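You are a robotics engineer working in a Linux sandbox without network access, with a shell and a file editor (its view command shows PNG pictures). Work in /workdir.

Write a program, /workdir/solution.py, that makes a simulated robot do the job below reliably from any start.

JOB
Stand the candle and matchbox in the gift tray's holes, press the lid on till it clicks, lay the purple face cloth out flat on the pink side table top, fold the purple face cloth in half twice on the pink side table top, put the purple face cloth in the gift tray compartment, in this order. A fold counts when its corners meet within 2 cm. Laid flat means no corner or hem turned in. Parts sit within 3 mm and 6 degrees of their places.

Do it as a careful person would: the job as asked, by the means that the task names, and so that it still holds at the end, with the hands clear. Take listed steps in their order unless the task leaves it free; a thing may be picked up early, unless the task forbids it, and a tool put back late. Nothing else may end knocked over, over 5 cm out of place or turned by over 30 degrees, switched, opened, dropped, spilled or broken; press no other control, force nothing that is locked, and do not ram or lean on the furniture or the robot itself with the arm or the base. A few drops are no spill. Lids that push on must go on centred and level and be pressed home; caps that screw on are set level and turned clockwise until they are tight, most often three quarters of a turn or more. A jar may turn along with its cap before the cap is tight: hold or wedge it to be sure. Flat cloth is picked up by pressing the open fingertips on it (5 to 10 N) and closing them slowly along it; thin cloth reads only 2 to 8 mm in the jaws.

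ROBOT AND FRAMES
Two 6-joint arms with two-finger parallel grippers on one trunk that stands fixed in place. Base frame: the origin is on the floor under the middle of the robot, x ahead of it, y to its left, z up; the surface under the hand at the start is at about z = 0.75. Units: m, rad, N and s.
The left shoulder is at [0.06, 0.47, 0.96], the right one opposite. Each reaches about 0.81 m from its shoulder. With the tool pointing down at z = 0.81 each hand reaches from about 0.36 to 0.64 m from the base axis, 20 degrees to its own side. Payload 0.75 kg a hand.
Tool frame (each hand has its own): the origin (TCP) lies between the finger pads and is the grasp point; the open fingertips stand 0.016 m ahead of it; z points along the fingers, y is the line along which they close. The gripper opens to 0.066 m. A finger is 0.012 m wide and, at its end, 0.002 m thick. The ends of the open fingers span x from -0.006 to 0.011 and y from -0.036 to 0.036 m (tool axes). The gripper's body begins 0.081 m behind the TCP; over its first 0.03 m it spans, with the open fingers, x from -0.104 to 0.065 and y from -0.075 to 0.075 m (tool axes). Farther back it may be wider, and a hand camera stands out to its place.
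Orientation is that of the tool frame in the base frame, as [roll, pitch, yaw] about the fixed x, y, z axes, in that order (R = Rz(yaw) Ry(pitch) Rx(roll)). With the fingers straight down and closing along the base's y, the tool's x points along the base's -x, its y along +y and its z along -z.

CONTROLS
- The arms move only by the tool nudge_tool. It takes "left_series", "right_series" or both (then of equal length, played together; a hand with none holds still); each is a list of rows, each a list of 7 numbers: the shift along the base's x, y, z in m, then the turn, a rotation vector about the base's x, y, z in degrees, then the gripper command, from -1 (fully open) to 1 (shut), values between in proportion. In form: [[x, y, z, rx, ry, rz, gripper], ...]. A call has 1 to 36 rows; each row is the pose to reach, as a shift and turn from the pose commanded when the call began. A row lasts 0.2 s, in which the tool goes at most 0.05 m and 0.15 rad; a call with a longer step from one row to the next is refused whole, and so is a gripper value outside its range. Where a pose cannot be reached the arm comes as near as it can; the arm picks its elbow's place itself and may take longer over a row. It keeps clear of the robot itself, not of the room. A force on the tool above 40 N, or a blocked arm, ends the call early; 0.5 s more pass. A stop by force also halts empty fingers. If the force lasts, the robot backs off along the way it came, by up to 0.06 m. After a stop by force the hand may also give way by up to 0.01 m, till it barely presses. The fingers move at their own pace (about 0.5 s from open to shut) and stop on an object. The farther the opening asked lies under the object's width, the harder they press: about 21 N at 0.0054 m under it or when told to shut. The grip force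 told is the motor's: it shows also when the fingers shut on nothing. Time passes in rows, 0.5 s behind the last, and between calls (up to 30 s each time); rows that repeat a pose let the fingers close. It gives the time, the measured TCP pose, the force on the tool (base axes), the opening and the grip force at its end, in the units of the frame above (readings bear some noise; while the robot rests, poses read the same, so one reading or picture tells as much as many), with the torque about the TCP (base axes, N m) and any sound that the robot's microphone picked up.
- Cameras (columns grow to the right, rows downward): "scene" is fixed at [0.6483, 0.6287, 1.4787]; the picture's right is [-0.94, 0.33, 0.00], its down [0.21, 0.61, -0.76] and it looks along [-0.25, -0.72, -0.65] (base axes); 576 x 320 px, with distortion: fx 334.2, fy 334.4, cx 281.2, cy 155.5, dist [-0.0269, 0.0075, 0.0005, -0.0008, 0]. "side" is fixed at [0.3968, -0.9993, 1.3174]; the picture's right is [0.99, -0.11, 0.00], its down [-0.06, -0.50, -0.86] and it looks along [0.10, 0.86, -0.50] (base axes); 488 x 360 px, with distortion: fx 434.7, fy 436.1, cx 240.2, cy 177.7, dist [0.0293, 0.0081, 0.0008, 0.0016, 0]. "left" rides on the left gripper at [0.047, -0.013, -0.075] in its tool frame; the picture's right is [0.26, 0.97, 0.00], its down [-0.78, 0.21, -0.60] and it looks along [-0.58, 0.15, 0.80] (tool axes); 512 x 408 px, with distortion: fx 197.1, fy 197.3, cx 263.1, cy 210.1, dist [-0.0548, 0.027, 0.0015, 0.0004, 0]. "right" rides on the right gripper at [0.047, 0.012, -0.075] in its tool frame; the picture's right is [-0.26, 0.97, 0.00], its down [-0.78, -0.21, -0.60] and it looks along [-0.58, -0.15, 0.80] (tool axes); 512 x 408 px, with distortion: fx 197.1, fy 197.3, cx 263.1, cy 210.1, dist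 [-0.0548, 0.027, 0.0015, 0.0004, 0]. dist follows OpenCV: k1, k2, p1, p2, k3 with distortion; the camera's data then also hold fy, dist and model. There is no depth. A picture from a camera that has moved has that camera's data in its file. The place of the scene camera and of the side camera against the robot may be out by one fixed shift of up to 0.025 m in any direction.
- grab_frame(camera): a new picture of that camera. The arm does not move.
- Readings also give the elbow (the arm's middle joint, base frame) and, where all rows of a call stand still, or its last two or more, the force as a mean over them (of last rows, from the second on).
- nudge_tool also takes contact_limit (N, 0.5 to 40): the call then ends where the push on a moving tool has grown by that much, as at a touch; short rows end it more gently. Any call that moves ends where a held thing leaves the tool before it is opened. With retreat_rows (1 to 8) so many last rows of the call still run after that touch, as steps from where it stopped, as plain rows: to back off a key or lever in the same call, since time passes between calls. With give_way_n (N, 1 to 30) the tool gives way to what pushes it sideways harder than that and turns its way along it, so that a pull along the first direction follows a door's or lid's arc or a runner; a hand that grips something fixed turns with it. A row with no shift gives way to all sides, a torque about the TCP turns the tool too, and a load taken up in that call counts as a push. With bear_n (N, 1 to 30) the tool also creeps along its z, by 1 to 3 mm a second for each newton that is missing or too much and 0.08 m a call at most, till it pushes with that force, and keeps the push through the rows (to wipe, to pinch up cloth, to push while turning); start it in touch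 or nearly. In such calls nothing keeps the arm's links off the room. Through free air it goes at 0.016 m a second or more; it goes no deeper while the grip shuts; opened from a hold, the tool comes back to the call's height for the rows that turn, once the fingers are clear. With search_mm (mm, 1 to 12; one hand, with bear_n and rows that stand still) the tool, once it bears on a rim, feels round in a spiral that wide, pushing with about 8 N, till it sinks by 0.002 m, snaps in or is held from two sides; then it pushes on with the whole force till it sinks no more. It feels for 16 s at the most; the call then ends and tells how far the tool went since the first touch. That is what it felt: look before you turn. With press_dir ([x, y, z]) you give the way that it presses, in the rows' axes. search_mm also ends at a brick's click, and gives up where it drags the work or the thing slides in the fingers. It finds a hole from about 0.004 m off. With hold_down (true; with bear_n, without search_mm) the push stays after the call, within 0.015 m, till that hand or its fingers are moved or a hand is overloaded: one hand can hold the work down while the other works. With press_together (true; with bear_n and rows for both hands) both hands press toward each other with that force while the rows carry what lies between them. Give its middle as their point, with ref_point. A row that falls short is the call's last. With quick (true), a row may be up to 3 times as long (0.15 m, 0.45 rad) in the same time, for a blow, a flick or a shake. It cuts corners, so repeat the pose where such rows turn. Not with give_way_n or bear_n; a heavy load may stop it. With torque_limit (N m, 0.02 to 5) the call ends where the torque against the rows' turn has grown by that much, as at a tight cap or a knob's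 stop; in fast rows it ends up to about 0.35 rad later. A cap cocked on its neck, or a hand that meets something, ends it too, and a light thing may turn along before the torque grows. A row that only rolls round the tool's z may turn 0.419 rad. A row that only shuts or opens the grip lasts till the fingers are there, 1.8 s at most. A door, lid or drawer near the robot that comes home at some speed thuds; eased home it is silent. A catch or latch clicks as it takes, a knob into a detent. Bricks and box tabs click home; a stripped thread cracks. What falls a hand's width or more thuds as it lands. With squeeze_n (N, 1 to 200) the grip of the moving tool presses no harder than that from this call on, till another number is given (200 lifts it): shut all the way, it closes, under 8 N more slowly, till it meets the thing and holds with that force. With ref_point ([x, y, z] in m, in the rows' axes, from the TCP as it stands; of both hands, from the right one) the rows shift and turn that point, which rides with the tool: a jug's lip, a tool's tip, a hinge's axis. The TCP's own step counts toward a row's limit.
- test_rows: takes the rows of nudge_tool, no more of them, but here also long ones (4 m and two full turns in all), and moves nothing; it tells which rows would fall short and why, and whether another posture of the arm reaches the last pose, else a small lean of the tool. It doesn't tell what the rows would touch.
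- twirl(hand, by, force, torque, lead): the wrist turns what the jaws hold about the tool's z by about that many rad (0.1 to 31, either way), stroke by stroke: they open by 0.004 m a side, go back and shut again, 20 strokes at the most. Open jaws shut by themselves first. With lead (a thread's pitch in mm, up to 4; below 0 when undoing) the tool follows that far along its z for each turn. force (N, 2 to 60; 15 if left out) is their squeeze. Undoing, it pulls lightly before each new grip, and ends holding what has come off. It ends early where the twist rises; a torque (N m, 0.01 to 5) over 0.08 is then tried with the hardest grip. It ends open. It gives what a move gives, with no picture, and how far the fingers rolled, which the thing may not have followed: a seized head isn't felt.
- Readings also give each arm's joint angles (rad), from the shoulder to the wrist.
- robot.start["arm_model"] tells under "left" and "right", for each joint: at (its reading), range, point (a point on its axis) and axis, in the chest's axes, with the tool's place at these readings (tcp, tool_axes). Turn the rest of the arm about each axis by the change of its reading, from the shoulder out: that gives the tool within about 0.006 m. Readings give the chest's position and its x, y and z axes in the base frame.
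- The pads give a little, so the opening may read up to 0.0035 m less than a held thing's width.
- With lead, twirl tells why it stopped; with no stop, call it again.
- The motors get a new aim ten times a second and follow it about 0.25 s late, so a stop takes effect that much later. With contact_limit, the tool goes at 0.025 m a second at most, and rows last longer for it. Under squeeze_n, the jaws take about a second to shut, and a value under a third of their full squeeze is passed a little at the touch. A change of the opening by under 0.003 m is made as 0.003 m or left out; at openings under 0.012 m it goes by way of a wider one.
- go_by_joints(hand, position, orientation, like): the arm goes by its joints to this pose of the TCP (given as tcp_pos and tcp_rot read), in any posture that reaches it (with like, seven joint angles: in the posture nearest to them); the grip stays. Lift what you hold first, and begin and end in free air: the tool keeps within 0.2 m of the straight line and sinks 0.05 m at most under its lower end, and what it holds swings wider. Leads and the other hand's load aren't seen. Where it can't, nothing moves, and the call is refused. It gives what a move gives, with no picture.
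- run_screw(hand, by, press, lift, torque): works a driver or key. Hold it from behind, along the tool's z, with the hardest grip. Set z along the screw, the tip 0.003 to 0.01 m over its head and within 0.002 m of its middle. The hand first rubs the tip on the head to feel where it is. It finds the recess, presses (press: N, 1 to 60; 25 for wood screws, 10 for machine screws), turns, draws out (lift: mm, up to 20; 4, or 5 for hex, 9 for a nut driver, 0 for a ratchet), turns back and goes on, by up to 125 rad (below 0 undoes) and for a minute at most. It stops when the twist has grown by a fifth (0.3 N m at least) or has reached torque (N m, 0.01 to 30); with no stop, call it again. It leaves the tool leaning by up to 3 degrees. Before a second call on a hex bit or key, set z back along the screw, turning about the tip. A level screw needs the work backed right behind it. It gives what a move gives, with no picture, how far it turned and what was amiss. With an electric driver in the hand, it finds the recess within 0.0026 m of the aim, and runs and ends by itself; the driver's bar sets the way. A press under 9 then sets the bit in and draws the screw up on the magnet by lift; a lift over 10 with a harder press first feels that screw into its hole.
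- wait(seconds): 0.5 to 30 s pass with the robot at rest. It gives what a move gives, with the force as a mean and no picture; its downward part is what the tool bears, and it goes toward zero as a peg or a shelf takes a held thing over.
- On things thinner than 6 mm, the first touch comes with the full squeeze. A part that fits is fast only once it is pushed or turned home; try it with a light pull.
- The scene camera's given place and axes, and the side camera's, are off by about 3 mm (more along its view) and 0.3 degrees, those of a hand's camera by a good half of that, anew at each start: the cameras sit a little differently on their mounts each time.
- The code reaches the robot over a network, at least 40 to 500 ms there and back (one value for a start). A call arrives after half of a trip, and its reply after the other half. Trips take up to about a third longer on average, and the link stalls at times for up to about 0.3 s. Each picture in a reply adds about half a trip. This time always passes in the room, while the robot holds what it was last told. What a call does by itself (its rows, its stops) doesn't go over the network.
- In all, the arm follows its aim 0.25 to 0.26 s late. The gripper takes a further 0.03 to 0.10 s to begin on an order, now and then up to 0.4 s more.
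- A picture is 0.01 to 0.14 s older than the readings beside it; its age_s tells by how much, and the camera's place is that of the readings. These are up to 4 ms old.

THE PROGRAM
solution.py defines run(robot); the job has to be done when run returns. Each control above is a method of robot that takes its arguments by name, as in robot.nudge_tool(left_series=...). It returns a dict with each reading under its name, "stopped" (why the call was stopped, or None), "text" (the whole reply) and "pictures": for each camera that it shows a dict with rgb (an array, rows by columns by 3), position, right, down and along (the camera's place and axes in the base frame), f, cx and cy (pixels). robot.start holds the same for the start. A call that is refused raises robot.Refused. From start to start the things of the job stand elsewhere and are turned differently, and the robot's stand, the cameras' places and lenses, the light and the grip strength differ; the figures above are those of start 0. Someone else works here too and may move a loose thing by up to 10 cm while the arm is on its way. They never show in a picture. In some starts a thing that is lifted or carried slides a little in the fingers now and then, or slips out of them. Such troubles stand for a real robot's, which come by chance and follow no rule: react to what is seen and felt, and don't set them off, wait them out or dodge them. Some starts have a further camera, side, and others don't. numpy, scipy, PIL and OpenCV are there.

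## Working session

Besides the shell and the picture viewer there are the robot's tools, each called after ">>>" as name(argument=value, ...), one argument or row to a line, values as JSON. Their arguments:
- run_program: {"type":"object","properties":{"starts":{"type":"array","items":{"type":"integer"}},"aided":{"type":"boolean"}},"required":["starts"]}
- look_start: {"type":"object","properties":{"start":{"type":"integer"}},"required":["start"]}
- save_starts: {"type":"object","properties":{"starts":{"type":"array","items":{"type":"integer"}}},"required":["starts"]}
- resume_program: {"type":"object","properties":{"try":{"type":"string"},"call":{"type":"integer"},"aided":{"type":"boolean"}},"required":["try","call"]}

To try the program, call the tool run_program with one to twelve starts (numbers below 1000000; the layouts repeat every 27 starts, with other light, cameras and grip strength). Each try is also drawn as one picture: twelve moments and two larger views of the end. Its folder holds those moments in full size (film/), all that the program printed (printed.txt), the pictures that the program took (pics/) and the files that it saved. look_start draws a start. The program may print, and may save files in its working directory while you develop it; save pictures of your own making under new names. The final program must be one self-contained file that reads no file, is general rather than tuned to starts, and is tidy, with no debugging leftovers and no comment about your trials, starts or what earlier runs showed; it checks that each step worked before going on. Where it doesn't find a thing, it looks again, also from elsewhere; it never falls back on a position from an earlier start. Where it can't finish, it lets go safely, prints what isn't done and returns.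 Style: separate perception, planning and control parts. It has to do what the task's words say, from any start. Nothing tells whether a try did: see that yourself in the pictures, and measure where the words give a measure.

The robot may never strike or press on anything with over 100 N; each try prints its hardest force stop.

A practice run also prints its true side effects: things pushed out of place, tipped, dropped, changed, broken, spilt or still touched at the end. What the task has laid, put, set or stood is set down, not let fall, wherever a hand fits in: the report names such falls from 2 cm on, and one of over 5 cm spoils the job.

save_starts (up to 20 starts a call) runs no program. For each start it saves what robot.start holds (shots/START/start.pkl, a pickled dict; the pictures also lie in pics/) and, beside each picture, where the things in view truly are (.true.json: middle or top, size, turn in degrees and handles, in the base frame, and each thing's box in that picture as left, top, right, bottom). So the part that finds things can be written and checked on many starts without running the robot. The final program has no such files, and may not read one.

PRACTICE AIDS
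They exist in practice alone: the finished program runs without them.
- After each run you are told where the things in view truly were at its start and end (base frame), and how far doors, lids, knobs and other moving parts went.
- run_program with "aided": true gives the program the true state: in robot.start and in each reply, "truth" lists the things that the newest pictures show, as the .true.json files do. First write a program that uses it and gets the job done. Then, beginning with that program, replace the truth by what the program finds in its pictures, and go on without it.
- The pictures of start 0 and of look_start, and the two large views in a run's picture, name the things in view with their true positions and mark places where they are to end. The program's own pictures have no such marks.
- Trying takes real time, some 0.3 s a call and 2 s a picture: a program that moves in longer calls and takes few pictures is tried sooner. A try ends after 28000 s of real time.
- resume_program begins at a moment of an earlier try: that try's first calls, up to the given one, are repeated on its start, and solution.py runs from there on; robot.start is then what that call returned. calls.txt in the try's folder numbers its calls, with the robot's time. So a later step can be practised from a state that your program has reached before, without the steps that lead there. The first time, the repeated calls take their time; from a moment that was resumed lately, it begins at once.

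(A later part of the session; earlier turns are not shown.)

```bash
cd /workdir; cat dev/clib.py; cat dev/e6.py
```

```text
def yaw_of(pose): return bearing([pose[1, 1], -pose[0, 1]])
def pinch_pose(hands, side, corner, along, inward, gap=0.05, m1=0.005, m2=0.009):
    xy = corner[:2] + (gap / 2 + m1) * along + m2 * inward
    az = hands.world.linkage[side].azimuth(xy)
    g = hands.posture(side, at_height(xy, 0.003), az + wrap(bearing(along) + np.pi / 2 - az, np.pi))
    return g if -g[2, 2] > np.cos(0.66) else None
def corner_pose(hands, side, c, prefer):
    runs = unit(c.runs)
    for k in np.argsort(-runs @ prefer):
        n = unit(runs[1 - k] - (runs[1 - k] @ runs[k]) * runs[k])
        g = pinch_pose(hands, side, c.point, runs[k], n)
        if g is not None: return g
def pinch(hands, side, g, gap=0.05, height=0.09, rows=3, force=8, lift=0.03):
    w = hands.world; xy = at_height(carry(g, FINGERTIP))
    hands.gap[side] = gap
    hands.travel({side: shifted(g, UP * 0.035)}, height)
    hands.follow({side: [shifted(g, UP * 0.012), g]}, 0.008); a = w.tip(side) - xy
    hands.press(side, force, 0.8); b = w.tip(side) - xy
    r = hands.grip([side], 0, rows, bear_n=force, press_dir=[0, 0, -1]); c = w.tip(side) - xy
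    hands.grip([side], 0); w0 = w.opening[side]
    hands.follow({side: [shifted(w.tool(side), UP * lift)]}, 0.015)
    note('PINCH', side, np.round(a * 1e3), np.round(b * 1e3), np.round(c * 1e3), w0, w.opening[side])
    return w.opening[side] > 0.002
def park(hands, side):
    return hands.posture(side, at_height([0.36, 0.38] if side == 'left' else [0.38, -0.2], 0.2))
def survey(hands, near, tag):
    hands.gap['left'] = FULL_OPENING
    v = hands.look_at('left', at_height(near), 0.42); V = [v]; o = Outline(V, near)
    if o.area and not o.whole:
        V.append(hands.look_at('left', at_height(o.points[o.cut].mean(0)), 0.36)); o = Outline(V, near)
    keep(tag, V, near)
    return o, cloth_truth(None, tag)
def pair_pose(hands, middle, span, h, yaws={}):
    return {s: hands.posture(s, at_height(np.array(middle[:2]) + [0, sg * span / 2], h), yaws.get(s), towards=hands.world.linkage[s].azimuth(np.array(middle[:2]) + [0, sg * span / 2])) for s, sg in (('left', 1), ('right', -1))}
def both(hands, steps, pace=0.03, **o):
    return hands.follow({s: [p[s] for p in steps] for s in SIDES}, pace, **o)
def span_of(w): return np.linalg.norm(w.tip('left') - w.tip('right'))
def spread(hands, spot, middle):
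    w = hands.world
    d = min(span_of(w), 0.17); hem = (w.tip('left') - w.tip('right'))[:2]
    sg = np.sign((middle - w.tip('right')[:2]) @ [hem[1], -hem[0]])
    yaws = {s: yaw_of(w.tool(s)) + wrap(np.pi / 2 - bearing(hem)) for s in SIDES}
    ok = both(hands, [{s: shifted(w.tool(s), UP * 0.08) for s in SIDES}, pair_pose(hands, spot, d - 0.02, 0.35, yaws)])
    S, F = [], []
    for k in range(20):
        if min(w.opening.values()) < 0.002: break
        hands.follow({'left': [shifted(w.tool('left'), [0, 0.012, 0])]}, 0.004); r = hands.reply
        S.append(span_of(w)); F.append(r['right_wrist_force'][1] - r['left_wrist_force'][1])
        if k > 1 and S[-1] - S[-2] < 0.007: break
    note('STRETCH', sg, np.round(np.array(S) * 1e3), np.round(F))
    d = span_of(w) - 0.003
    P = lambda dx, h: pair_pose(hands, spot + [sg * dx, 0, 0], d, h, yaws)
    if not both(hands, [P(0.17, 0.32), P(0.17, 0.28), P(0.11, 0.24), P(-0.085, 0.04), P(-0.122, 0.012)], 0.025):
        note('LOST'); both(hands, [P(-0.085, 0.04), P(-0.122, 0.012)], 0.025)
    release(hands, SIDES)
def release(hands, sides):
    w = hands.world
    hands.grip(sides, 0.04, 2)
    hands.follow({s: [shifted(w.tool(s), -0.05 * w.tool(s)[:3, 2])] for s in sides}, 0.02)
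    if 'right' in sides: hands.travel({'right': park(hands, 'right')})
def relay(hands, H, way):
    P = lambda p, z: hands.posture(H, at_height(p, z))
    hands.follow({H: [P(hands.world.tip(H), 0.3), P(np.array(way[0]) * 0.5 + 0.5 * hands.world.tip(H)[:2], 0.42), P(way[0], 0.36)]})
    a, b = np.array(way)
    hands.follow({H: [P(a + 0.25 * (b - a), 0.31), P(a + 0.65 * (b - a), 0.14), P(b, 0.015)]}, 0.02)
    release(hands, [H])
def bring_over(hands, spot):
    w = hands.world; H = 'right'
    for k in range(4):
        near = cloth_truth(hands).mean(0); hands.gap[H] = FULL_OPENING
        v = hands.look_at(H, at_height(near), 0.36); o = Outline([v], near)
        c = o.corners[k % 2]
        if pinch(hands, H, corner_pose(hands, H, c, heading(np.pi / 2))): break
    relay(hands, H, [[0.49, 0.17], [0.33, 0.01]])
def true_flatten(hands, spot):
    w = hands.world
    for it in range(7):
        o, T = survey(hands, spot, 'survey')
        if truth('cloth')['lies_open'] > 0.95 and T[:, 0].min() > 0.275: return o
        best = (-9, None)
        for a in o.corners:
            for b in o.corners:
                ia, ib = (np.argmin(np.linalg.norm(T[:, :2] - c.point, axis=1)) for c in (a, b))
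                ea, eb = np.linalg.norm(T[ia, :2] - a.point), np.linalg.norm(T[ib, :2] - b.point)
                if np.linalg.norm(a.point - b.point) < 0.16 or b.point[1] < a.point[1] - 0.03 or min(a.point[0], b.point[0]) < 0.277: continue
                ga, gb = corner_pose(hands, 'right', a, b.point - a.point), corner_pose(hands, 'left', b, a.point - b.point)
                if ga is None or gb is None: continue
                best = max(best, ((ea < 0.015) + (eb < 0.015) * 1.0 + ((ia - ib) % 2) * 1.0 - 0.05 * (a.doubt + b.doubt) + 0.1 * np.random.rand(), (ga, gb, ia, ib, round(ea, 3), round(eb, 3))), key=lambda t: t[0])
        if best[1] is None:
            note('RELAY')
            if pinch(hands, 'left', corner_pose(hands, 'left', [c for c in o.corners if c.point[0] > 0.277][0], heading(0))): relay(hands, 'left', [[0.52, 0.28], [0.34, 0.02]])
            continue
        note('PAIR', *best[1][2:])
        hands.travel({'left': park(hands, 'left')})
        if all(pinch(hands, s, g) for s, g in zip(('right', 'left'), best[1])): spread(hands, spot, o.middle)
        else: release(hands, SIDES)
    raise Unfinished('flatten')
def fold1(hands, T, peak=0.10, end=0.02):
    w = hands.world
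    order = np.argsort(T[:, 0]); near, far = order[:2], order[2:]
    near, far = near[np.argsort(-T[near, 1])], far[np.argsort(-T[far, 1])]; T = T[:, :2]
    hands.travel({'left': park(hands, 'left')})
    G = {s: pinch_pose(hands, s, T[near[k]], unit(T[near[1 - k]] - T[near[k]]), unit(T[far[k]] - T[near[k]])) for k, s in enumerate(SIDES)}
    if not all(pinch(hands, s, G[s], lift=0.015) for s in SIDES): release(hands, SIDES); return False
    steps = []
    for u, h in ((0.15, 0.6 * peak), (0.5, peak), (0.85, 0.55 * peak), (1, end)):
        step = {}
        for k, s in enumerate(SIDES):
            run = T[far[k]] - T[near[k]]; p = carry(G[s], FINGERTIP)[:2] + u * (run - 0.018 * unit(run))
            step[s] = hands.posture(s, at_height(p, h), yaw_of(G[s]), towards=w.linkage[s].azimuth(p))
        steps.append(step)
    both(hands, steps, 0.02); cloth_truth(hands, 'held')
    release(hands, SIDES); return True
def fold2(hands, T, peak=0.1, rel=0, end=0.025):
    w = hands.world; H = 'left'
    order = np.argsort(-T[:, 1]); a, b = T[order[:2], :2].mean(0), T[order[2:], :2].mean(0)
    d = unit(b - a); back = np.array([-abs(d[1]), d[0] * np.sign(d[1])])
    g = pinch_pose(hands, H, a, back, d, m1=0.04) if rel == 0 else pinch_pose(hands, H, a + 0.065 * back, d, back, m1=-0.008, m2=0)
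    if not pinch(hands, H, g, lift=0.015): release(hands, [H]); return False
    yaw = yaw_of(g); p = carry(g, FINGERTIP)[:2]; run = b - a - 2 * d * ((p - a) @ d)
    hands.follow({H: [hands.posture(H, at_height(p + u * run, h), yaw, towards=w.linkage[H].azimuth(b)) for u, h in ((0.15, 0.6 * peak), (0.5, peak), (0.85, 0.6 * peak), (1, end))]}, 0.02)
    cloth_truth(hands, 'held2'); release(hands, [H]); return True
def held(hands, s, p, h, yaw):
    p = at_height(p, h)
    return hands.posture(s, p, yaw, 0.3 * np.clip((p[0] - 0.4) / 0.1, 0, 1), hands.world.linkage[s].azimuth(p))
def pair_pinch(hands, T, near, far, gap, m1, m2):
    hands.travel({'left': park(hands, 'left')})
    G = {s: pinch_pose(hands, s, T[near[k]], unit(T[near[1 - k]] - T[near[k]]), unit(T[far[k]] - T[near[k]]), gap, m1, m2) for k, s in enumerate(SIDES)}
    if None in [None if g is None else 1 for g in G.values()]: raise Unfinished('reach')
    if not all(pinch(hands, s, G[s], gap, lift=0.015, rows=2) for s in SIDES): release(hands, SIDES); return None
    return G
def drag(hands, G, span, end):
    P = lambda x, h: {s: held(hands, s, [x, 0.125 + sg * span / 2], h, 0.0) for s, sg in zip(SIDES, (1, -1))}
    x = np.mean([hands.world.tip(s)[0] for s in SIDES])
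    both(hands, [P(x * 0.7 + 0.3 * 0.42, 0.12), P(0.42, 0.32), P(0.257, 0.31), P(0.257, 0.12), P(0.37, 0.04), P(0.52, 0.025), P(0.555, end)], 0.03)
def let_go(hands, gap, away):
    w = hands.world; tips = {s: w.tip(s) for s in SIDES}
    hands.grip(SIDES, gap, 1)
    hands.follow({s: [shifted(w.tool(s), away), shifted(w.tool(s), away + UP * 0.06)] for s in SIDES}, 0.025)
    hands.travel({'right': park(hands, 'right'), 'left': hands.viewpoint('left', at_height([0.43, 0.125]), 0.42)})
    v = hands.look('left'); return v, tips
def pairs(T):
    order = np.argsort(T[:, 0]); near, far = order[:2], order[2:]
    return near[np.argsort(-T[near, 1])], far[np.argsort(-T[far, 1])]
def run(robot):
    w, hands = resume(robot, '011_start12', 162)
    get = lambda: np.array(truth('cloth')['own_corners'])
    T = get()[:, :2]; near, far = pairs(T)
    for m1, end, gap2, away in ((-0.01, 0.012, 0.05, [0, 0, 0.02]), (-0.01, 0.03, 0.05, [0, 0, 0.02]), (-0.01, 0.02, 0.066, [0.02, 0, 0.02]), (-0.01, 0.045, 0.05, [0, 0, 0.02]),
                                (0.005, 0.03, 0.05, [0, 0, 0.02]), (-0.01, 0.02, 0.03, [-0.02, 0, 0.02]), (-0.01, 0.03, 0.05, [0, 0, 0.02])):
        G = pair_pinch(hands, get()[:, :2], far, near, 0.048, -0.01, 0.006)
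        if G is None: hands.picture('scene'); continue
        drag(hands, G, span_of(w) + 0.015, 0.012); v, tips = let_go(hands, 0.05, np.array([0, 0, 0.02])); keep('drag', [v], [0.43, 0.125])
        T = get(); note('DRAG', truth('cloth')['lies_open'], truth('cloth')['top_z'], *(np.round((T[k] - tips[s]) * 1e3) for s, k in zip(SIDES, far)))
        T = T[:, :2]; G = pair_pinch(hands, T, near, far, 0.048, m1, 0.006)
        if G is None: hands.picture('scene'); continue
        run_ = unit(T[far].mean(0) - T[near].mean(0)) * 0.18; hem = unit(T[near[0]] - T[near[1]])
        both(hands, [{s: held(hands, s, carry(G[s], FINGERTIP)[:2] + u * run_ + sg * 0.007 * hem, h, yaw_of(G[s])) for s, sg in zip(SIDES, (1, -1))} for u, h in ((0.15, 0.05), (0.5, 0.08), (0.85, max(end, 0.04)), (1, end))], 0.02)
        v, tips = let_go(hands, gap2, np.array(away)); keep('fold', [v], [0.43, 0.125])
        T2 = get(); note('FOLD', m1, end, gap2, away, *(np.round((T2[k] - tips[s] + UP * (tips[s][2] - 0.75)) * 1e3) for s, k in zip(SIDES, near)), 'slid', np.round((T2[far, :2] - T[far]).ravel() * 1e3))
```

```bash
cd /workdir; cat dev/src/20_view.py
```

```text
# ======================================================================================
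# Perception
# ======================================================================================

# Colours are held as log(red / green), log(blue / green) and log(brightness).
PINK = np.array([0.30, 0.05])
WOOD_EDGE = np.array([0.0, 1.0, 0.0])
WOOD_EDGE_BIAS = 0.45
TABLE_EDGE = np.array([-1.0, 0.0, 0.0])
FINGER_EDGE = np.array([0.0, 0.0, 0.5])
WAX_EDGE = np.array([0.3, -1.0, 0.0])


def camera_pose(picture):
    axes = np.transpose([picture["right"], picture["down"], picture["along"]])
    return frame(Rotation.from_matrix(axes).as_matrix(), picture["position"])


def grown(mask, radius):
    disc = cv2.getStructuringElement(cv2.MORPH_ELLIPSE, (2 * radius + 1,) * 2)
    return cv2.dilate(mask.astype(np.uint8), disc) > 0


def shrunk(mask, radius):
    return ~grown(~mask, radius)


def blobs(mask, least):
    """Connected regions of at least that many pixels, the largest first."""
    count, labels, stats, _ = cv2.connectedComponentsWithStats(mask.astype(np.uint8))
    areas = stats[:, cv2.CC_STAT_AREA]
    return [labels == k for k in sorted(range(1, count), key=lambda k: -areas[k]) if areas[k] >= least]


def sample(image, uv, outside=None):
    mode = dict(mode="nearest") if outside is None else dict(mode="constant", cval=outside)
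    return map_coordinates(image, [uv[..., 1], uv[..., 0]], order=1, output=np.float32, **mode)


class View:
    """A picture with its camera: projection, colour classes and edge search."""

    def __init__(self, picture):
        self.rgb = np.asarray(picture["rgb"])
        self.pose = camera_pose(picture)
        self.focal = np.array([picture["f"], picture.get("fy", picture["f"])])
        self.centre = np.array([picture["cx"], picture["cy"]])
        self.distortion = np.array(picture.get("dist", np.zeros(5)), float)
        self.hidden = self.covered = np.zeros(self.rgb.shape[:2], bool)
        red, green, blue = cv2.split(cv2.GaussianBlur(self.rgb.astype(np.float32), (0, 0), 0.7) + 6)
        self.colour = np.array([np.log(red / green), np.log(blue / green), np.log((red + green + blue) / 3)])
        tint, warmth = np.tensordot([[1, 1.3], [1, -1]], self.colour[:2] - PINK[:, None, None], 1)
        table = (np.abs(tint) < 0.15) & (np.abs(warmth) < 0.38) & (red > 90)
        if table.mean() > 0.03:
            self.colour[:2] += (PINK - np.median(self.colour[:2, table], axis=1))[:, None, None]
            self.colour[2] -= np.median(self.colour[2, table])
        else:
            self.colour[2] -= np.log(160)
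        redness, blueness, light = self.colour
        self.dark = light < -1.2
        self.pink = (np.hypot(redness - PINK[0], blueness - PINK[1]) < 0.115) & (light > -0.95)
        self.yellow = (blueness < -0.2) & (redness > 0) & (light > -1.5)
        self.gold = (blueness < -0.5) & (redness > 0)
        self.wax = (np.hypot(redness - 0.07, blueness - 0.13) < 0.085) & ~self.dark
        brown = (redness > 0.17) & (np.abs(blueness + 0.1) < 0.12) & (light < -0.6) & ~self.pink
        self.card = brown | (redness < -0.1)
        self.purple = (blueness - redness > 0.0) & (blueness > 0.2) & (redness > 0.04)

    def project(self, points):
        local = carry(invert(self.pose), points)
        x, y = np.moveaxis(local[..., :2] / np.maximum(local[..., 2:], 1e-3), -1, 0)
        k1, k2, p1, p2, k3 = self.distortion
        r2 = np.minimum(x * x + y * y, 3.5)
        radial = 1 + r2 * (k1 + r2 * (k2 + r2 * k3))
        bent = np.stack([x * radial + 2 * p1 * x * y + p2 * (r2 + 2 * x * x),
                         y * radial + 2 * p2 * x * y + p1 * (r2 + 2 * y * y)], axis=-1)
        return np.clip(bent * self.focal + self.centre, -5000, 5000)

    def ground(self, uv, height=0.0):
        """Where the rays through these pixels meet a level plane over the table."""
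        matrix = np.array([[self.focal[0], 0, self.centre[0]], [0, self.focal[1], self.centre[1]], [0, 0, 1]])
        flat = cv2.undistortPointsIter(np.asarray(uv, float).reshape(-1, 1, 2), matrix, self.distortion,
                                       None, None, (cv2.TERM_CRITERIA_COUNT, 20, 0))[:, 0]
        rays = np.c_[flat, np.ones(len(flat))] @ self.pose[:3, :3].T
        return self.pose[:3, 3] + rays * (TABLE_Z + height - self.pose[2, 3]) / np.minimum(rays[:, 2:], -1e-3)

    def sees(self, points):
        return sample(self.hidden, self.project(points), outside=1) < 0.5

    def region(self, outline):
        """Mask of the pixels inside a closed outline in space."""
        ends = np.roll(outline, -1, axis=0)
        dense = np.concatenate([np.linspace(a, b, 24, endpoint=False) for a, b in zip(outline, ends)])
        mask = np.zeros(self.hidden.shape, np.uint8)
        return cv2.fillPoly(mask, [np.round(self.project(dense)).astype(np.int32)], 1) > 0

    def slopes(self, points, normals):
        """How far each point's image moves along its normal, per metre along x, y and z."""
        moved = self.project(points[:, None] + 1e-5 * np.eye(3)) - self.project(points)[:, None]
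        return np.einsum("nkj,nj->nk", moved, normals) / 1e-5

    def normals(self, points, tangents, outwards):
        """Image normals of edges, pointing to the given side."""
        uv = self.project(points)
        along = unit(self.project(points + 1e-4 * tangents) - uv)
        normals = np.c_[along[:, 1], -along[:, 0]]
        return normals * np.sign(np.sum((self.project(points + 1e-4 * outwards) - uv) * normals, axis=1))[:, None]

    def find_edges(self, points, normals, radius, contrast=None):
        """The strongest colour step near each point, along its normal, and whether there is one.

        contrast is the way that the colour changes outwards; without it any change counts.
        """
        steps = np.arange(-radius - 2.5, radius + 2.6, 0.5)
        uv = self.project(points)
        lines = uv[:, None] + steps[None, :, None] * normals[:, None]
        across = np.c_[normals[:, 1], -normals[:, 0]][:, None]
        profiles = np.array([sum(sample(channel, lines + k * across) for k in (-1.2, 0, 1.2)) / 3
                             for channel in self.colour])
        change = 2 * gaussian_filter1d(profiles, 1.6, axis=2, order=1, mode="nearest")
        if contrast is None:
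            strength = np.sqrt(change[0] ** 2 + change[1] ** 2 + (0.3 * change[2]) ** 2)
        else:
            strength = np.einsum("knm,nk->nm", change, np.broadcast_to(contrast, (len(points), 3)))
        strength[sample(self.hidden, lines, outside=1) > 0] = 0
        rank = strength * np.exp(-0.5 * (steps / (1.5 * radius)) ** 2)
        best = 4 + np.argmax(rank[:, 4:-4], axis=1)
        before, peak, after = (strength[np.arange(len(best)), best + k] for k in (-1, 0, 1))
        found = (peak > 0.03) & (np.minimum(before, after) > 0) & (peak > 0.97 * np.maximum(before, after))
        offset = steps[best] + 0.5 * np.clip(0.5 * (before - after) / (before - 2 * peak + after - 1e-9), -1, 1)
        return uv + offset[:, None] * normals, found


def robust_weights(errors, scale):
    return 1 / (1 + (errors / scale) ** 2) ** 2


def finger_outlines(opening):
    return [FINGER_OUTLINE * [1, sign, 1] + [0, sign * opening / 2, 0] for sign in (1, -1)]


def finger_mask(view, mount, opening):
    """Pixels that the hand's own fingers may cover."""
    pose, view.pose = view.pose, mount
    mask = np.zeros(view.hidden.shape, np.uint8)
    for outline in finger_outlines(opening):
        outer, inner, outer_back, inner_back = view.project(outline)
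        far = [outer + 900 * unit(outer_back - outer), inner + 900 * unit(inner_back - inner)]
        cv2.fillPoly(mask, [np.round([inner, outer] + far).astype(np.int32)], 1)
    view.pose = pose
    below = np.arange(len(mask))[:, None] > outer[1] - 12
    return grown((mask > 0) | (view.dark & below & grown(mask, 40)), 3)


def fit_mount(picture, mount, opening):
    """The camera's pose in the tool frame, corrected by where it sees the fingers."""
    view = View(picture)
    points, tangents, outwards = [], [], []
    for outline in finger_outlines(opening):
        for a, b, count in ((0, 2, 12), (0, 1, 4), (1, 3, 12)):
            points += list(outline[a] + np.linspace(0.2, 0.75, count)[:, None] * (outline[b] - outline[a]))
            tangents += [outline[b] - outline[a]] * count
        outwards += list(points[len(outwards):] - outline.mean(axis=0))
    points, tangents, outwards = np.array(points), np.array(tangents), np.array(outwards)
    view.colour[2] = 2 * np.exp(view.colour[2])
    shift = np.zeros(3)
    for radius in (14, 14, 7, 3, 2):
        view.pose = shifted(mount, shift)
        normals = view.normals(points, tangents, outwards)
        edges, found = view.find_edges(points, normals, radius, FINGER_EDGE)
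        for _ in range(3):
            view.pose = shifted(mount, shift)
            errors = np.sum((view.project(points) - edges) * normals, axis=1)
            slopes = -view.slopes(points, normals)
            weighted = slopes.T * found * robust_weights(errors, radius / 1.5)
            prior = np.eye(3) / 0.002 ** 2
            shift = shift - np.linalg.solve(weighted @ slopes + prior, weighted @ errors + prior @ shift)
    return shifted(mount, shift)


def find_rectangle(views, inside, half, height, yaws):
    """Rough x, y and yaw of a rectangle from masks of its colour in several views."""
    cell = 0.008
    xs, ys = np.arange(-0.1, 1.3, cell), np.arange(-1.1, 1.1, cell)
    grid = at_height(np.stack(np.meshgrid(xs, ys, indexing="ij"), axis=-1), height)
    votes = np.zeros(grid.shape[:2], np.float32)
    for view, mask in zip(views, inside):
        known = ~view.hidden & ~view.dark
        votes += sample(np.where(mask, 1.0, -1.0) * known, view.project(grid), outside=0)
    votes = np.clip(votes, -1, 1)
    reach = np.arange(-np.ceil(np.hypot(*half) / cell) - 4, np.ceil(np.hypot(*half) / cell) + 5) * cell
    offsets = np.stack(np.meshgrid(reach, reach, indexing="ij"), axis=-1)
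    best = (-np.inf, None)
    for yaw in yaws:
        beyond = np.max(np.abs(offsets @ turn(UP * yaw)[:2, :2]) - half, axis=-1)
        kernel = np.where(beyond < 0, 1.0, np.where(beyond < 0.03, -1.0, 0.0)) * (beyond > -0.06)
        score = cv2.filter2D(votes, -1, kernel.astype(np.float32), borderType=cv2.BORDER_CONSTANT)
        i, j = np.unravel_index(np.argmax(score), score.shape)
        best = max(best, (score[i, j] / np.abs(kernel).sum(), (xs[i], ys[j], yaw)), key=lambda b: b[0])
    return np.array(best[1]) if best[0] > 0.25 else None


class World:
    """Kalman filter over both arms' joint errors and the places of the table and the tray.

    An arm's error is a fixed offset per joint, a sag that grows with each joint's load, and
    some play that is forgotten as the joints move.
    """

    ARM = {"left": np.arange(0, 15), "right": np.arange(15, 30)}
    TABLE, TRAY = np.arange(30, 33), np.arange(33, 36)
    OFFSET_SD = np.array([0.015, 0.015, 0.015, 0.05, 0.04, 0.06])
    SAG_SD = np.array([0.008, 0.008, 0.006])
    PLAY_SD = np.array([0.0022, 0.0025, 0.003, 0.004, 0.004, 0.004])

    def __init__(self, start):
        chest = frame(np.transpose(start["chest axes"]), start["chest position"])
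        self.linkage = {side: Linkage(start["arm_model"][side], chest) for side in SIDES}
        self.state, self.covariance = np.zeros(36), np.eye(36)
        self.angles, self.reading, self.opening, self.told_mount, self.mount = {}, {}, {}, {}, {}
        for side in SIDES:
            index = self.ARM[side]
            self.covariance[index, index] = np.r_[self.OFFSET_SD, self.SAG_SD, self.PLAY_SD] ** 2
        self.take_readings(start)
        for side in SIDES:
            self._assume_small_tip_error(side)
            picture = start["pictures"][side]
            self.told_mount[side] = invert(self.reading[side]) @ camera_pose(picture)
            self.mount[side] = fit_mount(picture, self.told_mount[side], self.opening[side])

    def _assume_small_tip_error(self, side):
        effect = np.zeros((3, 36))
        effect[:, self.ARM[side]] = self._corrected(side, self.angles[side], self.reading[side])[1][:3]
        spread = effect @ self.covariance @ effect.T + 0.006 ** 2 * np.eye(3)
        self.covariance -= self.covariance @ effect.T @ np.linalg.solve(spread, effect @ self.covariance)

    def _corrected(self, side, angles, reading):
        """True tool pose for a reading, and how it depends on the arm's part of the state."""
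        linkage = self.linkage[side]
        told, jacobian, joints = linkage.forward(angles)
        wrist_load = np.clip(jacobian[2, 4] / 0.03, -1, 1)
        sag = np.zeros((6, 3))
        sag[[1, 2, 4], [0, 1, 2]] = jacobian[2, 1] / 0.4, jacobian[2, 2] / 0.3, wrist_load
        basis = np.c_[np.eye(6), sag, np.eye(6)]
        true = linkage.forward(angles + basis @ self.state[self.ARM[side]])[0]
        return true @ invert(told) @ reading, jacobian @ basis

    def take_readings(self, reply):
        for side in SIDES:
            angles = np.array(reply[side + "_joint angles"])[self.linkage[side].real]
            moved = np.abs(angles - self.angles.get(side, angles))
            kept = np.exp(-moved / 0.25) * np.where(moved > 0.0015, 0.85, 0.99)
            play = self.ARM[side][9:]
            self.state[play] *= kept
            self.covariance[play] *= kept[:, None]
            self.covariance[:, play] *= kept
            self.covariance[play, play] += (1 - kept ** 2) * self.PLAY_SD ** 2
            self.angles[side] = angles
            rotation = Rotation.from_euler("xyz", reply[side + "_tcp_rot"]).as_matrix()
            self.reading[side] = frame(rotation, reply[side + "_tcp_pos"])
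            self.opening[side] = reply[side + "_width"]

    def tool(self, side):
        return self._corrected(side, self.angles[side], self.reading[side])[0]

    def tip(self, side):
        return carry(self.tool(side), FINGERTIP)

    def reading_for(self, side, pose, angles):
        """What the arm will read when it truly is at a pose, and its joint angles there."""
        angles = self.linkage[side].inverse(pose, angles)
        return invert(self._corrected(side, angles, pose)[0] @ invert(pose)) @ pose, angles

    @property
    def table(self):
        return on_table(*self.state[self.TABLE])

    @property
    def tray(self):
        return on_table(*self.state[self.TRAY])

    def in_tray(self, xy, height=0.0):
        return carry(self.tray, np.r_[xy, height])

    def table_outline(self, inset=0.0, height=0.0):
        return carry(self.table, np.c_[rectangle(TABLE_HALF - inset), np.full(4, height)])

    def tray_mask(self, view, margin=0.0):
        base = rectangle(TRAY_HALF + margin)
        foot, top = (carry(self.tray, np.c_[base, np.full(4, z)]) for z in (0, TRAY_HEIGHT))
        walls = [np.array([foot[k - 1], foot[k], top[k], top[k - 1]]) for k in range(4)]
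        return np.any([view.region(face) for face in [top] + walls], axis=0)

    def guess(self, index, place):
        self.state[index] = place
        self.covariance[index], self.covariance[:, index] = 0, 0
        self.covariance[index, index] = np.array([0.025, 0.025, 0.05]) ** 2

    def find_table(self, views):
        place = find_rectangle(views, [v.pink | v.yellow | v.purple for v in views], TABLE_HALF, 0.0,
                               np.radians([-6, -3, 0, 3, 6]))
        if place is not None:
            self.guess(self.TABLE, place)
        return place is not None

    def find_tray(self, views):
        over = [v.yellow & v.region(self.table_outline(-0.03)) for v in views]
        place = find_rectangle(views, over, TRAY_HALF, TRAY_HEIGHT / 2, np.radians(np.arange(-90, 90, 5)))
        if place is not None:
            self.guess(self.TRAY, place)
        return place is not None

    def orient_tray(self, view):
        """Turn the tray's frame so that its slot lies where the picture shows one."""
        along = np.linspace(-0.018, 0.018, 7)
        line = np.c_[np.full(7, SLOT[0]), SLOT[1] + along, np.full(7, TRAY_HEIGHT)]
        darkness = []
        for flip in ([1, 1, 1], [-1, -1, 1]):
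            inside, beside = (carry(self.tray, (line + [dx, 0, 0]) * flip) for dx in (0, 0.025))
            seen = view.sees(inside).all() and view.sees(beside).all()
            light = [sample(view.colour[2], view.project(points)).mean() for points in (beside, inside)]
            darkness.append(light[0] - light[1] if seen else 0.0)
        if max(darkness) > 0.2 and darkness[1] > darkness[0]:
            self.state[self.TRAY[2]] = wrap(self.state[self.TRAY[2]] + np.pi)
        return max(darkness) > 0.2

    def _edges(self, camera):
        """Points on the outlines of the tray and of the table near it, as a camera sees them.

        Each comes with its tangent and outward direction and the number of its edge, the tray's from 4 on.
        """
        rows = []
        for first, pose, half, spacing in ((0, self.table, TABLE_HALF, 0.01), (4, self.tray, TRAY_HALF, 0.005)):
            eye, corners = carry(invert(pose), camera[:3, 3]), rectangle(half)
            for k, (a, b) in enumerate(zip(corners, np.roll(corners, -1, axis=0))):
                along = unit(b - a)
                out = np.array([along[1], -along[0]])
                outside = (eye[:2] - a) @ out / eye[2]
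                if first and 0.02 < outside < 0.25:
                    continue
                distances = np.arange(0.01, np.linalg.norm(b - a) - 0.008, spacing)[:, None]
                points = carry(pose, np.r_[a, TRAY_HEIGHT * (first and outside < 0.1)] + distances * np.r_[along, 0])
                rows += [np.r_[point, pose[:3, :2] @ along, pose[:3, :2] @ out, first + k] for point in points]
        rows = np.array(rows)
        rows = rows[np.abs(carry(invert(self.table), rows[:, :3] - self.tray[:3, 3] + self.table[:3, 3])[:, 1]) < 0.6]
        return rows[:, :3], rows[:, 3:6], rows[:, 6:9], rows[:, 9].astype(int)

    def hand_view(self, side, picture):
        """A hand's picture as a view, placed by what is known so far."""
        view = View(picture)
        self.reading[side] = view.pose @ invert(self.told_mount[side])
        view.side, view.angles, view.reading = side, self.angles[side], self.reading[side]
        view.hidden = finger_mask(view, self.mount[side], self.opening[side])
        view.pose = self.tool(side) @ self.mount[side]
        return view

    def _match_edges(self, view, radius):
        """Pair the outlines with a view's edges. Returns a function that gives their normal equations."""
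        edges = self._edges(view.pose)
        free = view.sees(edges[0]) & (sample(view.covered | grown(view.purple, 3), view.project(edges[0])) < 0.5)
        points, tangents, outwards, edge = (values[free] for values in edges)
        on_tray, normals = edge >= 4, view.normals(points, tangents, outwards)
        pixels, found = view.find_edges(points, normals, radius, np.where(on_tray[:, None], WOOD_EDGE, TABLE_EDGE))
        inside, outside = (sample(view.pink, pixels + step * normals) > 0.5 for step in (-2.5, 2.5))
        found &= np.where(on_tray, sample(view.yellow, pixels - 2.5 * normals) > 0.5, inside & ~outside)
        pixels += WOOD_EDGE_BIAS * on_tray[:, None] * normals
        variance = 0.4 ** 2 + np.bincount(edge, found, 8)[edge] * np.where(on_tray, 0.08, 0.25) ** 2 + (radius / 8) ** 2
        local = np.where(on_tray[:, None], carry(invert(self.tray), points), carry(invert(self.table), points))

        def equations():
            tool, effect = self._corrected(view.side, view.angles, view.reading)
            view.pose = tool @ self.mount[view.side]
            now = np.where(on_tray[:, None], carry(self.tray, local), carry(self.table, local))
            errors, slopes = np.sum((view.project(now) - pixels) * normals, axis=1), view.slopes(now, normals)
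            jacobian = np.zeros((len(now), 36))
            jacobian[:, self.ARM[view.side]] = -np.c_[slopes, np.cross(now - tool[:3, 3], slopes)] @ effect
            for chosen, index in ((on_tray, self.TRAY), (~on_tray, self.TABLE)):
                spin = np.cross(now - at_height(self.state[index[:2]]), slopes)[:, 2]
                jacobian[:, index] = np.c_[slopes[:, :2], spin] * chosen[:, None]
            good = found & (np.abs(errors) < 1.3)
            view.tray_match, view.table_match = (good[chosen].mean() if chosen.sum() > 25 else 1.0
                                                 for chosen in (on_tray, ~on_tray))
            weighted = jacobian.T * found * robust_weights(errors, 0.6 * radius) / variance
            return np.c_[weighted @ jacobian, weighted @ errors]

        return equations

    def _without_play(self, system, side):
        """A view's normal equations when the play in its joints is a matter of that view alone."""
        play = self.ARM[side][9:]
        system = system - system[:, play] @ np.linalg.solve(system[np.ix_(play, play)] + np.diag(self.PLAY_SD ** -2), system[play])
        system[play], system[:, play] = 0, 0
        return system

    def register(self, views, radii=(9, 5, 3, 2)):
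        """Correct the state, and so the views' poses, by the edges in views from the hands.

        Each view's tray_match then tells what share of the tray's visible outline is where expected.
        """
        prior_state, prior = self.state.copy(), np.linalg.inv(self.covariance)
        for radius in radii:
            for view in views:
                view.pose = self._corrected(view.side, view.angles, view.reading)[0] @ self.mount[view.side]
            matches = [self._match_edges(view, radius) for view in views]
            for _ in range(3):
                systems = [match() for match in matches]
                if len(views) > 1:
                    systems = [self._without_play(system, view.side) for system, view in zip(systems, views)]
                system = np.c_[prior, prior @ (self.state - prior_state)] + sum(systems)
                self.state -= np.linalg.solve(system[:, :-1], system[:, -1])
        self.covariance = np.linalg.inv(system[:, :-1])
        self.covariance[self.TRAY, self.TRAY] += np.array([2e-4, 2e-4, 1e-3]) ** 2

    def calibrate(self, views):
        """A first fit to several views at once, from far off. Tells whether they agree with it."""
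        self.register(views, (32, 32, 24, 16, 12, 8, 5, 4))
        return min(view.tray_match for view in views) > 0.3
```

```bash
cd /workdir; cat dev/src/22_parts.py dev/src/24_cloth.py dev/harness.py dev/lib.py dev/show.py dev/snaps.py
```

```text
class Solid:
    """A convex part about its middle: its shape, the ways that it can rest and its colours."""

    name, size, corners, contrast, is_round = "", None, None, None, True

    def colours(self, view, plain):
        """Masks of the colour that gives the part away, and of all that it may show."""
        raise NotImplementedError

    def hull(self, view, pose):
        """The corners that make up the silhouette, in their order."""
        corners = carry(pose, self.corners)
        return corners[cv2.convexHull(view.project(corners).astype(np.float32), returnPoints=False)[:, 0]]

    def silhouette(self, view, pose):
        return view.region(self.hull(view, pose))

    def edges(self, view, pose):
        """Points, tangents and outward directions of edges, and which of them lie inside the silhouette."""
        hull = self.hull(view, pose)
        runs = np.roll(hull, -1, axis=0) - hull
        counts = np.maximum(1, np.linalg.norm(runs, axis=1) // 0.002).astype(int)
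        shares = np.concatenate([(np.arange(count) + 0.5) / count for count in counts])[:, None]
        hull, runs = np.repeat(hull, counts, axis=0), np.repeat(runs, counts, axis=0)
        points = hull + shares * runs
        return points, unit(runs), unit(points - pose[:3, 3]), np.zeros(len(points), bool)

    def lowest(self, pose):
        return carry(pose, self.corners)[:, 2].min()

    def resting(self, xy, rotation, height=0.0):
        """The pose in which the part, so turned, rests at a height over the table."""
        return frame(rotation, at_height(xy, height - self.lowest(frame(rotation))))


def circle(radius, z):
    return np.c_[radius * heading(np.linspace(0, 2 * np.pi, 72, endpoint=False)).T, np.full(72, z)]


class Candle(Solid):
    name, size, contrast = "candle", np.array([0.056, 0.056, 0.052]), (0.5, 1.0, 0.0)
    corners = np.r_[circle(0.0276, -0.026), circle(0.028, 0.0127), circle(0.0261, 0.026)]
    bore, wax_top = 0.0248, 0.0178

    def colours(self, view, plain):
        return view.wax, ~plain & ~view.card

    def edges(self, view, pose):
        """The silhouette, and the border of the wax as seen through the tin's mouth."""
        eye, levels = carry(invert(pose), view.pose[:3, 3]), (self.wax_top, self.size[2] / 2)
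        rings = []
        for z, other in (levels, levels[::-1]):
            ring = circle(self.bore, z)
            through = eye + (ring - eye) * (other - eye[2]) / (z - eye[2])
            rings.append(ring[(np.hypot(*through[:, :2].T) < self.bore) & (eye[2] > levels[1])])
        ring = np.concatenate(rings)
        outwards = unit(ring * [1, 1, 0]) @ pose[:3, :3].T
        wax = carry(pose, ring), np.cross(pose[:3, 2], outwards), outwards, np.ones(len(ring), bool)
        return [np.concatenate(pair) for pair in zip(super().edges(view, pose), wax)]


class Lid(Solid):
    name, size, contrast = "lid", np.array([0.058, 0.058, 0.016]), (0.0, 1.0, 0.0)
    corners = np.r_[circle(0.0284, -0.008), circle(0.0288, 0.0073)]

    def colours(self, view, plain):
        return view.gold, view.yellow & ~plain


class Matchbox(Solid):
    name, size, contrast = "matchbox", np.array([0.053, 0.015, 0.037]), (0.5, 0.5, 0.4)
    corners = np.r_[np.c_[rectangle([1, 1]), [-1] * 4], np.c_[rectangle([1, 1]), [1] * 4]] * size / 2
    is_round = False

    def colours(self, view, plain):
        return view.card, ~plain & ~view.gold & ~view.wax


CANDLE, MATCHBOX, LID = Candle(), Matchbox(), Lid()


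class Sighting:
    """Evidence for one part in one view."""

    def __init__(self, view, solid, tray):
        self.view, self.solid = view, solid
        plain = view.pink | view.purple | (view.yellow & ~view.gold & tray)
        self.marks, own = solid.colours(view, plain)
        self.votes = np.float32(np.where(own, 1, -1) * ~view.hidden)

    def slide(self, pose, reach):
        """Shift a pose, level, to where its silhouette best covers the part's colours. Also gives a score."""
        view = self.view
        outline = view.project(self.solid.hull(view, pose))
        middle = view.project(pose[:3, 3])
        scale = view.focal[0] / np.linalg.norm(pose[:3, 3] - view.pose[:3, 3])
        band, reach = int(0.003 * scale) + 2, int(reach * scale) + 1
        low = np.floor(outline.min(axis=0)) - band
        size = np.minimum(outline.max(axis=0) - low, 500).astype(int) + band + 2
        inside = cv2.fillConvexPoly(np.zeros(size[::-1], np.uint8), np.int32(16 * (outline - low)), 1, shift=4) > 0
        kernel = np.float32(np.where(inside, 1, -1) * grown(inside, band))
        patch = cv2.warpAffine(self.votes, np.c_[np.eye(2), reach - low], tuple(map(int, size + 2 * reach)))
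        _, score, _, best = cv2.minMaxLoc(cv2.matchTemplate(patch, kernel, cv2.TM_CCORR))
        place = view.ground(middle + best - reach, pose[2, 3] - TABLE_Z)[0]
        return frame(pose[:3, :3], place), score / np.abs(kernel).sum()

    def refine(self, pose, spread, radii=(5, 3, 2)):
        """Move the part's edges onto those of the picture; spread says how far its twist may go.

        Returns the pose and the share of its visible edges that lie on one.
        """
        view, start, prior = self.view, pose, np.diag(1 / np.square(spread))
        for radius in radii:
            edges = self.solid.edges(view, pose)
            points, tangents, outwards, inner = (values[view.sees(edges[0])] for values in edges)
            if len(points) < 12:
                return pose, 0.0
            normals = view.normals(points, tangents, outwards)
            pixels, found = view.find_edges(points, normals, radius, np.where(inner[:, None], WAX_EDGE, self.solid.contrast))
            found &= np.where(inner, sample(view.wax, pixels - 2 * normals) > 0.5, sample(self.votes, pixels + 2.5 * normals) < 0)
            local = carry(invert(pose), points)
            for _ in range(3):
                points = carry(pose, local)
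                errors = np.sum((view.project(points) - pixels) * normals, axis=1)
                slopes = view.slopes(points, normals)
                jacobian = np.c_[slopes, np.cross(points - pose[:3, 3], slopes)]
                weighted = jacobian.T * found * robust_weights(errors, 0.7 * radius) / 1.5 ** 2
                pull = weighted @ errors + prior @ twist_between(start, pose)
                pose = twisted(pose, -np.linalg.solve(weighted @ jacobian + prior, pull))
        self.errors = errors[found]
        return pose, np.mean(found & (np.abs(errors) < 1.2))

@dataclass
class Corner:
    """A corner of the cloth's outline, with the straight runs that leave it."""

    point: np.ndarray
    runs: np.ndarray
    doubt: float

    @property
    def inward(self):
        return unit(unit(self.runs).sum(axis=0))


class Outline:
    """The cloth as seen from above, put together from views."""

    CELL, REACH = 0.001, 0.33

    def __init__(self, views, near, height=CLOTH_THICKNESS):
        self.origin = np.asarray(near)[:2] - self.REACH
        span = np.arange(0, 2 * self.REACH, self.CELL)
        grid = at_height(self.origin + np.stack(np.meshgrid(span, span), axis=-1), height)
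        cover, self.light = np.full((2,) + grid.shape[:2], 2.0)
        for view in views:
            uv = view.project(grid)
            seen = sample(view.hidden | shrunk(view.dark & ~view.purple, 2), uv, outside=1) == 0
            cover = np.where(seen, np.minimum(cover, sample(view.purple, uv)), cover)
            self.light = np.where(seen, sample(view.colour[2], uv), self.light)
        found = blobs(grown(shrunk((cover > 0.5) & (cover < 2), 1), 1), 400)
        self.area, self.corners, self.whole = 0.0, [], False
        if not found:
            return
        contour = max(cv2.findContours(np.uint8(found[0]), cv2.RETR_EXTERNAL, cv2.CHAIN_APPROX_NONE)[0], key=len)
        self.area = cv2.contourArea(contour) * self.CELL ** 2
        ring = np.r_[contour[:, 0], contour[:1, 0]].astype(float)
        way = np.r_[0, np.cumsum(np.linalg.norm(np.diff(ring, axis=0), axis=1))]
        ring = np.transpose([np.interp(np.arange(0, way[-1]), way, values) for values in ring.T])
        self.cut = sample(grown(cover == 2, 4), ring, outside=1) > 0
        self.whole = self.cut.mean() < 0.02
        self.points = self.origin + self.CELL * gaussian_filter1d(ring, 1.0, axis=0, mode="wrap")
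        self.middle = self.origin + self.CELL * np.argwhere(found[0]).mean(axis=0)[::-1]
        self.corners = sorted(self._find_corners(), key=lambda corner: corner.doubt)

    def _find_corners(self):
        ahead, behind = (unit(np.roll(self.points, step, axis=0) - self.points) for step in (-16, 16))
        convex = ahead[:, 0] * behind[:, 1] < ahead[:, 1] * behind[:, 0]
        sharpness = np.where(convex, np.sum(ahead * behind, axis=1), -1)
        peaks = (sharpness > -0.65) & (sharpness == maximum_filter1d(sharpness, 25, mode="wrap"))
        for index in np.flatnonzero(peaks):
            points, cut = np.roll(self.points, -index, axis=0), np.roll(self.cut, -index)
            if not cut[np.arange(-15, 15)].any():
                yield self._corner(points, cut)

    def _corner(self, points, cut):
        """The corner at the first point of an outline, and how much it differs from a cloth's own."""
        lines, bends = [], []
        for side in (points, points[::-1]):
            middle = side[6:34].mean(axis=0)
            _, spread, axes = np.linalg.svd(side[6:34] - middle)
            lines.append((middle, axes[0] * np.sign(axes[0] @ (middle - points[0]))))
            bends.append(spread[1] / np.sqrt(28))
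        (first, along), (second, other) = lines
        point = first + along * np.linalg.lstsq(np.c_[along, -other], second - first, rcond=None)[0][0]
        blunt = np.linalg.norm(points - point, axis=1).min()
        point = point if blunt < 0.006 else points[0]
        runs = []
        for side, (middle, direction) in zip((points, points[::-1]), lines):
            offsets = side[6:300] - point
            astray = np.abs(offsets @ [-direction[1], direction[0]]) > 0.003 + 0.12 * (offsets @ direction)
            runs.append(direction * max(0.01, offsets[np.argmax(np.r_[astray[1:], True])] @ direction))
        inside = point + np.mgrid[0.006:0.04:0.002, 0.006:0.04:0.002].reshape(2, -1).T @ [along, other]
        shading = np.std(sample(self.light, (inside - self.origin) / self.CELL))
        skew = abs(np.arcsin(along @ other))
        doubt = skew / 0.2 + blunt / 0.003 + sum(bends) / 0.001 + shading / 0.08
        corner = Corner(point, np.array(runs), doubt)
        corner.features = [np.arcsin(along @ other), blunt, *bends, shading, *np.linalg.norm(runs, axis=1)]
        return corner


# ============================ development harness (never in the final file) ============================
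import os as _os, pickle as _pk, sys as _sys, time as _tm, traceback as _tb
_TRUTH = {}
_LOGF = None
def note(*a):
    print(*a, file=_LOGF, flush=True)
def truth(word):
    return next((t for n, t in _TRUTH.items() if word in n and 'compartment' not in n), None)
def true_pose(word):
    t = truth(word)
    return frame(turn(UP * np.radians(t['yaw'])), t['centre'])
class _Spy:
    def __init__(s, robot):
        s._r, s.log, s.Refused, s.start, s.n = robot, [], robot.Refused, robot.start, 0
        s._keep('start', {}, robot.start)
    def _keep(s, name, kw, r):
        for t in r.get('truth', []) or []: _TRUTH[t['name']] = t
        r = dict(r)
        r['pictures'] = {c: dict(p, rgb=cv2.imencode('.png', np.ascontiguousarray(p['rgb']))[1]) for c, p in r.get('pictures', {}).items()}
        s.log.append((name, kw, r))
    def __getattr__(s, name):
        f = getattr(s._r, name)
        def call(**kw):
            r = f(**kw); s.n += 1
            s._keep(name, kw, r)
            if name == 'nudge_tool':
                o = {k: v for k, v in kw.items() if 'series' not in k}
                d = ' | '.join(f"{h[0]} n{len(kw[h+'_series'])} {np.round(np.array(kw[h+'_series'][-1][:3])*1e3,1)} g{kw[h+'_series'][-1][6]:.2f} -> {r[h+'_tcp_pos']} F{r[h+'_wrist_force']} w{r[h+'_width']} {r[h+'_finger_force']}" for h in SIDES if h + '_series' in kw)
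                extra = [l for l in r['text'].split('\n') if not l.startswith(('left_', 'right_', 'chest', 't:')) and 'joints allow' not in l]
                note(f"  #{s.n} t{r['t']}", d, o or '', 'STOP ' + r['stopped'] if r['stopped'] else '', ' '.join(extra)[:400])
            else: note(f"  #{s.n} {name}", kw)
            return r
        return call
START = int(_os.getcwd().split('start')[-1].split('_')[0]) if 'start' in _os.getcwd() else -1
_main = run
def run(robot):
    global _LOGF
    _LOGF = open('trace.txt', 'w'); np.set_printoptions(precision=4, suppress=True, linewidth=200)
    spy = _Spy(robot); t0 = _tm.time()
    try:
        _main(spy)
    except Exception:
        note(_tb.format_exc()); print(_tb.format_exc()[-600:])
    finally:
        _pk.dump(spy.log, open('log.pkl', 'wb')); print('calls', spy.n, 'real', round(_tm.time() - t0))
import sys,glob,json,pickle,time
for _f in sorted(glob.glob('/workdir/dev/src/*.py')): exec(compile(open(_f).read(),_f,'exec'))
np.set_printoptions(precision=2,suppress=True,linewidth=200)
sys.path.insert(0,'/workdir/dev')
from mont import mont
def load(run):
    log=pickle.load(open(glob.glob(f'/workdir/runs/{run}*/log.pkl')[0] if '/' not in run else run,'rb'))
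    for n,k,r in log:
        for p in r['pictures'].values(): p['rgb']=cv2.imdecode(p['rgb'],1)
    return log
class Replay:
    """Feeds a run's logged replies to a program."""
    class Refused(Exception): pass
    class End(Exception): pass
    def __init__(s,log,hook=None):
        s.log=log; s.n=0; s.start=log[0][2]; s.truth={}; s._t(s.start)
    def _t(s,r):
        for t in r.get('truth',[]) or []: s.truth[t['name']]=t
    def __getattr__(s,name):
        def call(**kw):
            s.n+=1
            if s.n>=len(s.log) or s.log[s.n][0]!=name: raise Replay.End(f'{s.n} {name}')
            s._t(s.log[s.n][2]); return s.log[s.n][2]
        return call
def bgr(v,scale=1):
    return cv2.resize(np.ascontiguousarray(v.rgb[...,::-1]),None,fx=scale,fy=scale,interpolation=cv2.INTER_CUBIC)
def draw(im,uv,col,scale=1,closed=True,dots=False):
    P=np.round(((np.asarray(uv)+0.5)*scale-0.5)*16).astype(np.int32)
    if dots:
        for p in P: cv2.circle(im,tuple(map(int,p)),16,col,-1,cv2.LINE_AA,4)
    else: cv2.polylines(im,[P],closed,col,1,cv2.LINE_AA,4)
def crop(im,c,r):
    c=np.round(c).astype(int); p=cv2.copyMakeBorder(im,r,r,r,r,cv2.BORDER_CONSTANT)
    c=np.clip(c,0,[im.shape[1]-1,im.shape[0]-1])
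    return p[c[1]:c[1]+2*r,c[0]:c[0]+2*r].copy()
def plan_image(views,near,reach=0.25,cell=0.001,height=0.004):
    """Rectified picture, x up and y to the left; returns it and a function from plan to pixels."""
    span=np.arange(reach,-reach,-cell); X,Y=np.meshgrid(near[0]+span,near[1]+span,indexing='ij')
    grid=at_height(np.stack([X,Y],-1),height); im=np.zeros(X.shape+(3,),np.uint8)
    for v in views:
        uv=v.project(grid).astype(np.float32); seen=sample(v.hidden,uv,outside=1)==0
        im[seen]=cv2.remap(np.ascontiguousarray(v.rgb[...,::-1]),uv[...,0],uv[...,1],cv2.INTER_CUBIC)[seen]
    return im,lambda p:((np.array(near[:2])+reach-np.asarray(p)[...,:2])/cell)[...,::-1]
def show_outline(views,o,near,true=None,reach=0.22,cell=0.00125):
    im,f=plan_image(views,near,reach,cell)
    if o.area:
        for c in o.corners:
            col=(0,255,0) if c.doubt<3.5 else (0,255,255) if c.doubt<5.5 else (0,0,255)
            draw(im,f(np.array([c.point+unit(c.runs[0])*0.02,c.point,c.point+unit(c.runs[1])*0.02])),col,closed=False)
            cv2.putText(im,'%.1f'%c.doubt,tuple(np.int32(f(c.point-c.inward*0.018))+[-10,4]),0,0.4,col,1)
    if true is not None:
        for k,p in enumerate(true): cv2.circle(im,tuple(np.int32(np.round(f(p)))),3,(255,255,255),1); cv2.putText(im,str(k),tuple(np.int32(f(p))+[4,-4]),0,0.35,(255,255,255),1)
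    return im
def load_data(pattern):
    out=[]
    for f in sorted(glob.glob(f'/workdir/runs/{pattern}/data.pkl')):
        for i,(tag,vs,near,c) in enumerate(pickle.load(open(f,'rb'))):
            out.append((f.split('/')[-2].replace('_start','s')+f' {i} {tag}',vs,near,c))
    return out
def unpack(vs):
    out=[]
    for d in vs:
        P=d['pose']; v=View(dict(rgb=cv2.imdecode(d['rgb'],1),right=P[:3,0],down=P[:3,1],along=P[:3,2],position=P[:3,3],f=d['focal'][0],fy=d['focal'][1],cx=d['centre'][0],cy=d['centre'][1],dist=d['dist']))
        v.hidden=np.unpackbits(d['hidden'])[:v.hidden.size].reshape(v.hidden.shape)>0; out.append(v)
    return out
"""show.py PATTERN [cols] [first] [last] [tagfilter]: rectified cloth pictures with corners"""
exec(open('/workdir/dev/lib.py').read())
a=sys.argv[1:]+[None]*5
D=load_data(a[0])
if a[4]: D=[d for d in D if any(t in d[0] for t in a[4].split(','))]
D=D[int(a[2] or 0):int(a[3] or 99)]
ims=[];L=[]
for tag,vs,near,c in D:
    V=unpack(vs); o=Outline(V,near)
    ims.append(show_outline(V,o,o.middle if o.area else near,np.array(c["own_corners"]),0.18,0.0017)); L.append(f"{tag} {c['lies_open']}")
mont(ims,'/workdir/dev/m.png',int(a[1] or 5),1.0,L); print(len(ims))
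exec(open('/workdir/dev/lib.py').read())
S=[s for f in sorted(glob.glob(f'/workdir/runs/{sys.argv[1]}/snaps.pkl')) for s in pickle.load(open(f,'rb'))]
ims=[];L=[]
for tag,cam,png,uv,t in S:
    im=cv2.imdecode(png,1)
    if cam in SIDES: im=im[70:290,150:410]
    else: im=cv2.resize(crop(im,uv.mean(0)+[0,10],65),None,fx=2,fy=2,interpolation=cv2.INTER_CUBIC)
    ims.append(np.uint8(255*(im/255.)**0.7));L.append(tag)
mont(ims,'/workdir/dev/m.png',int(sys.argv[2]),1.0,L)
```

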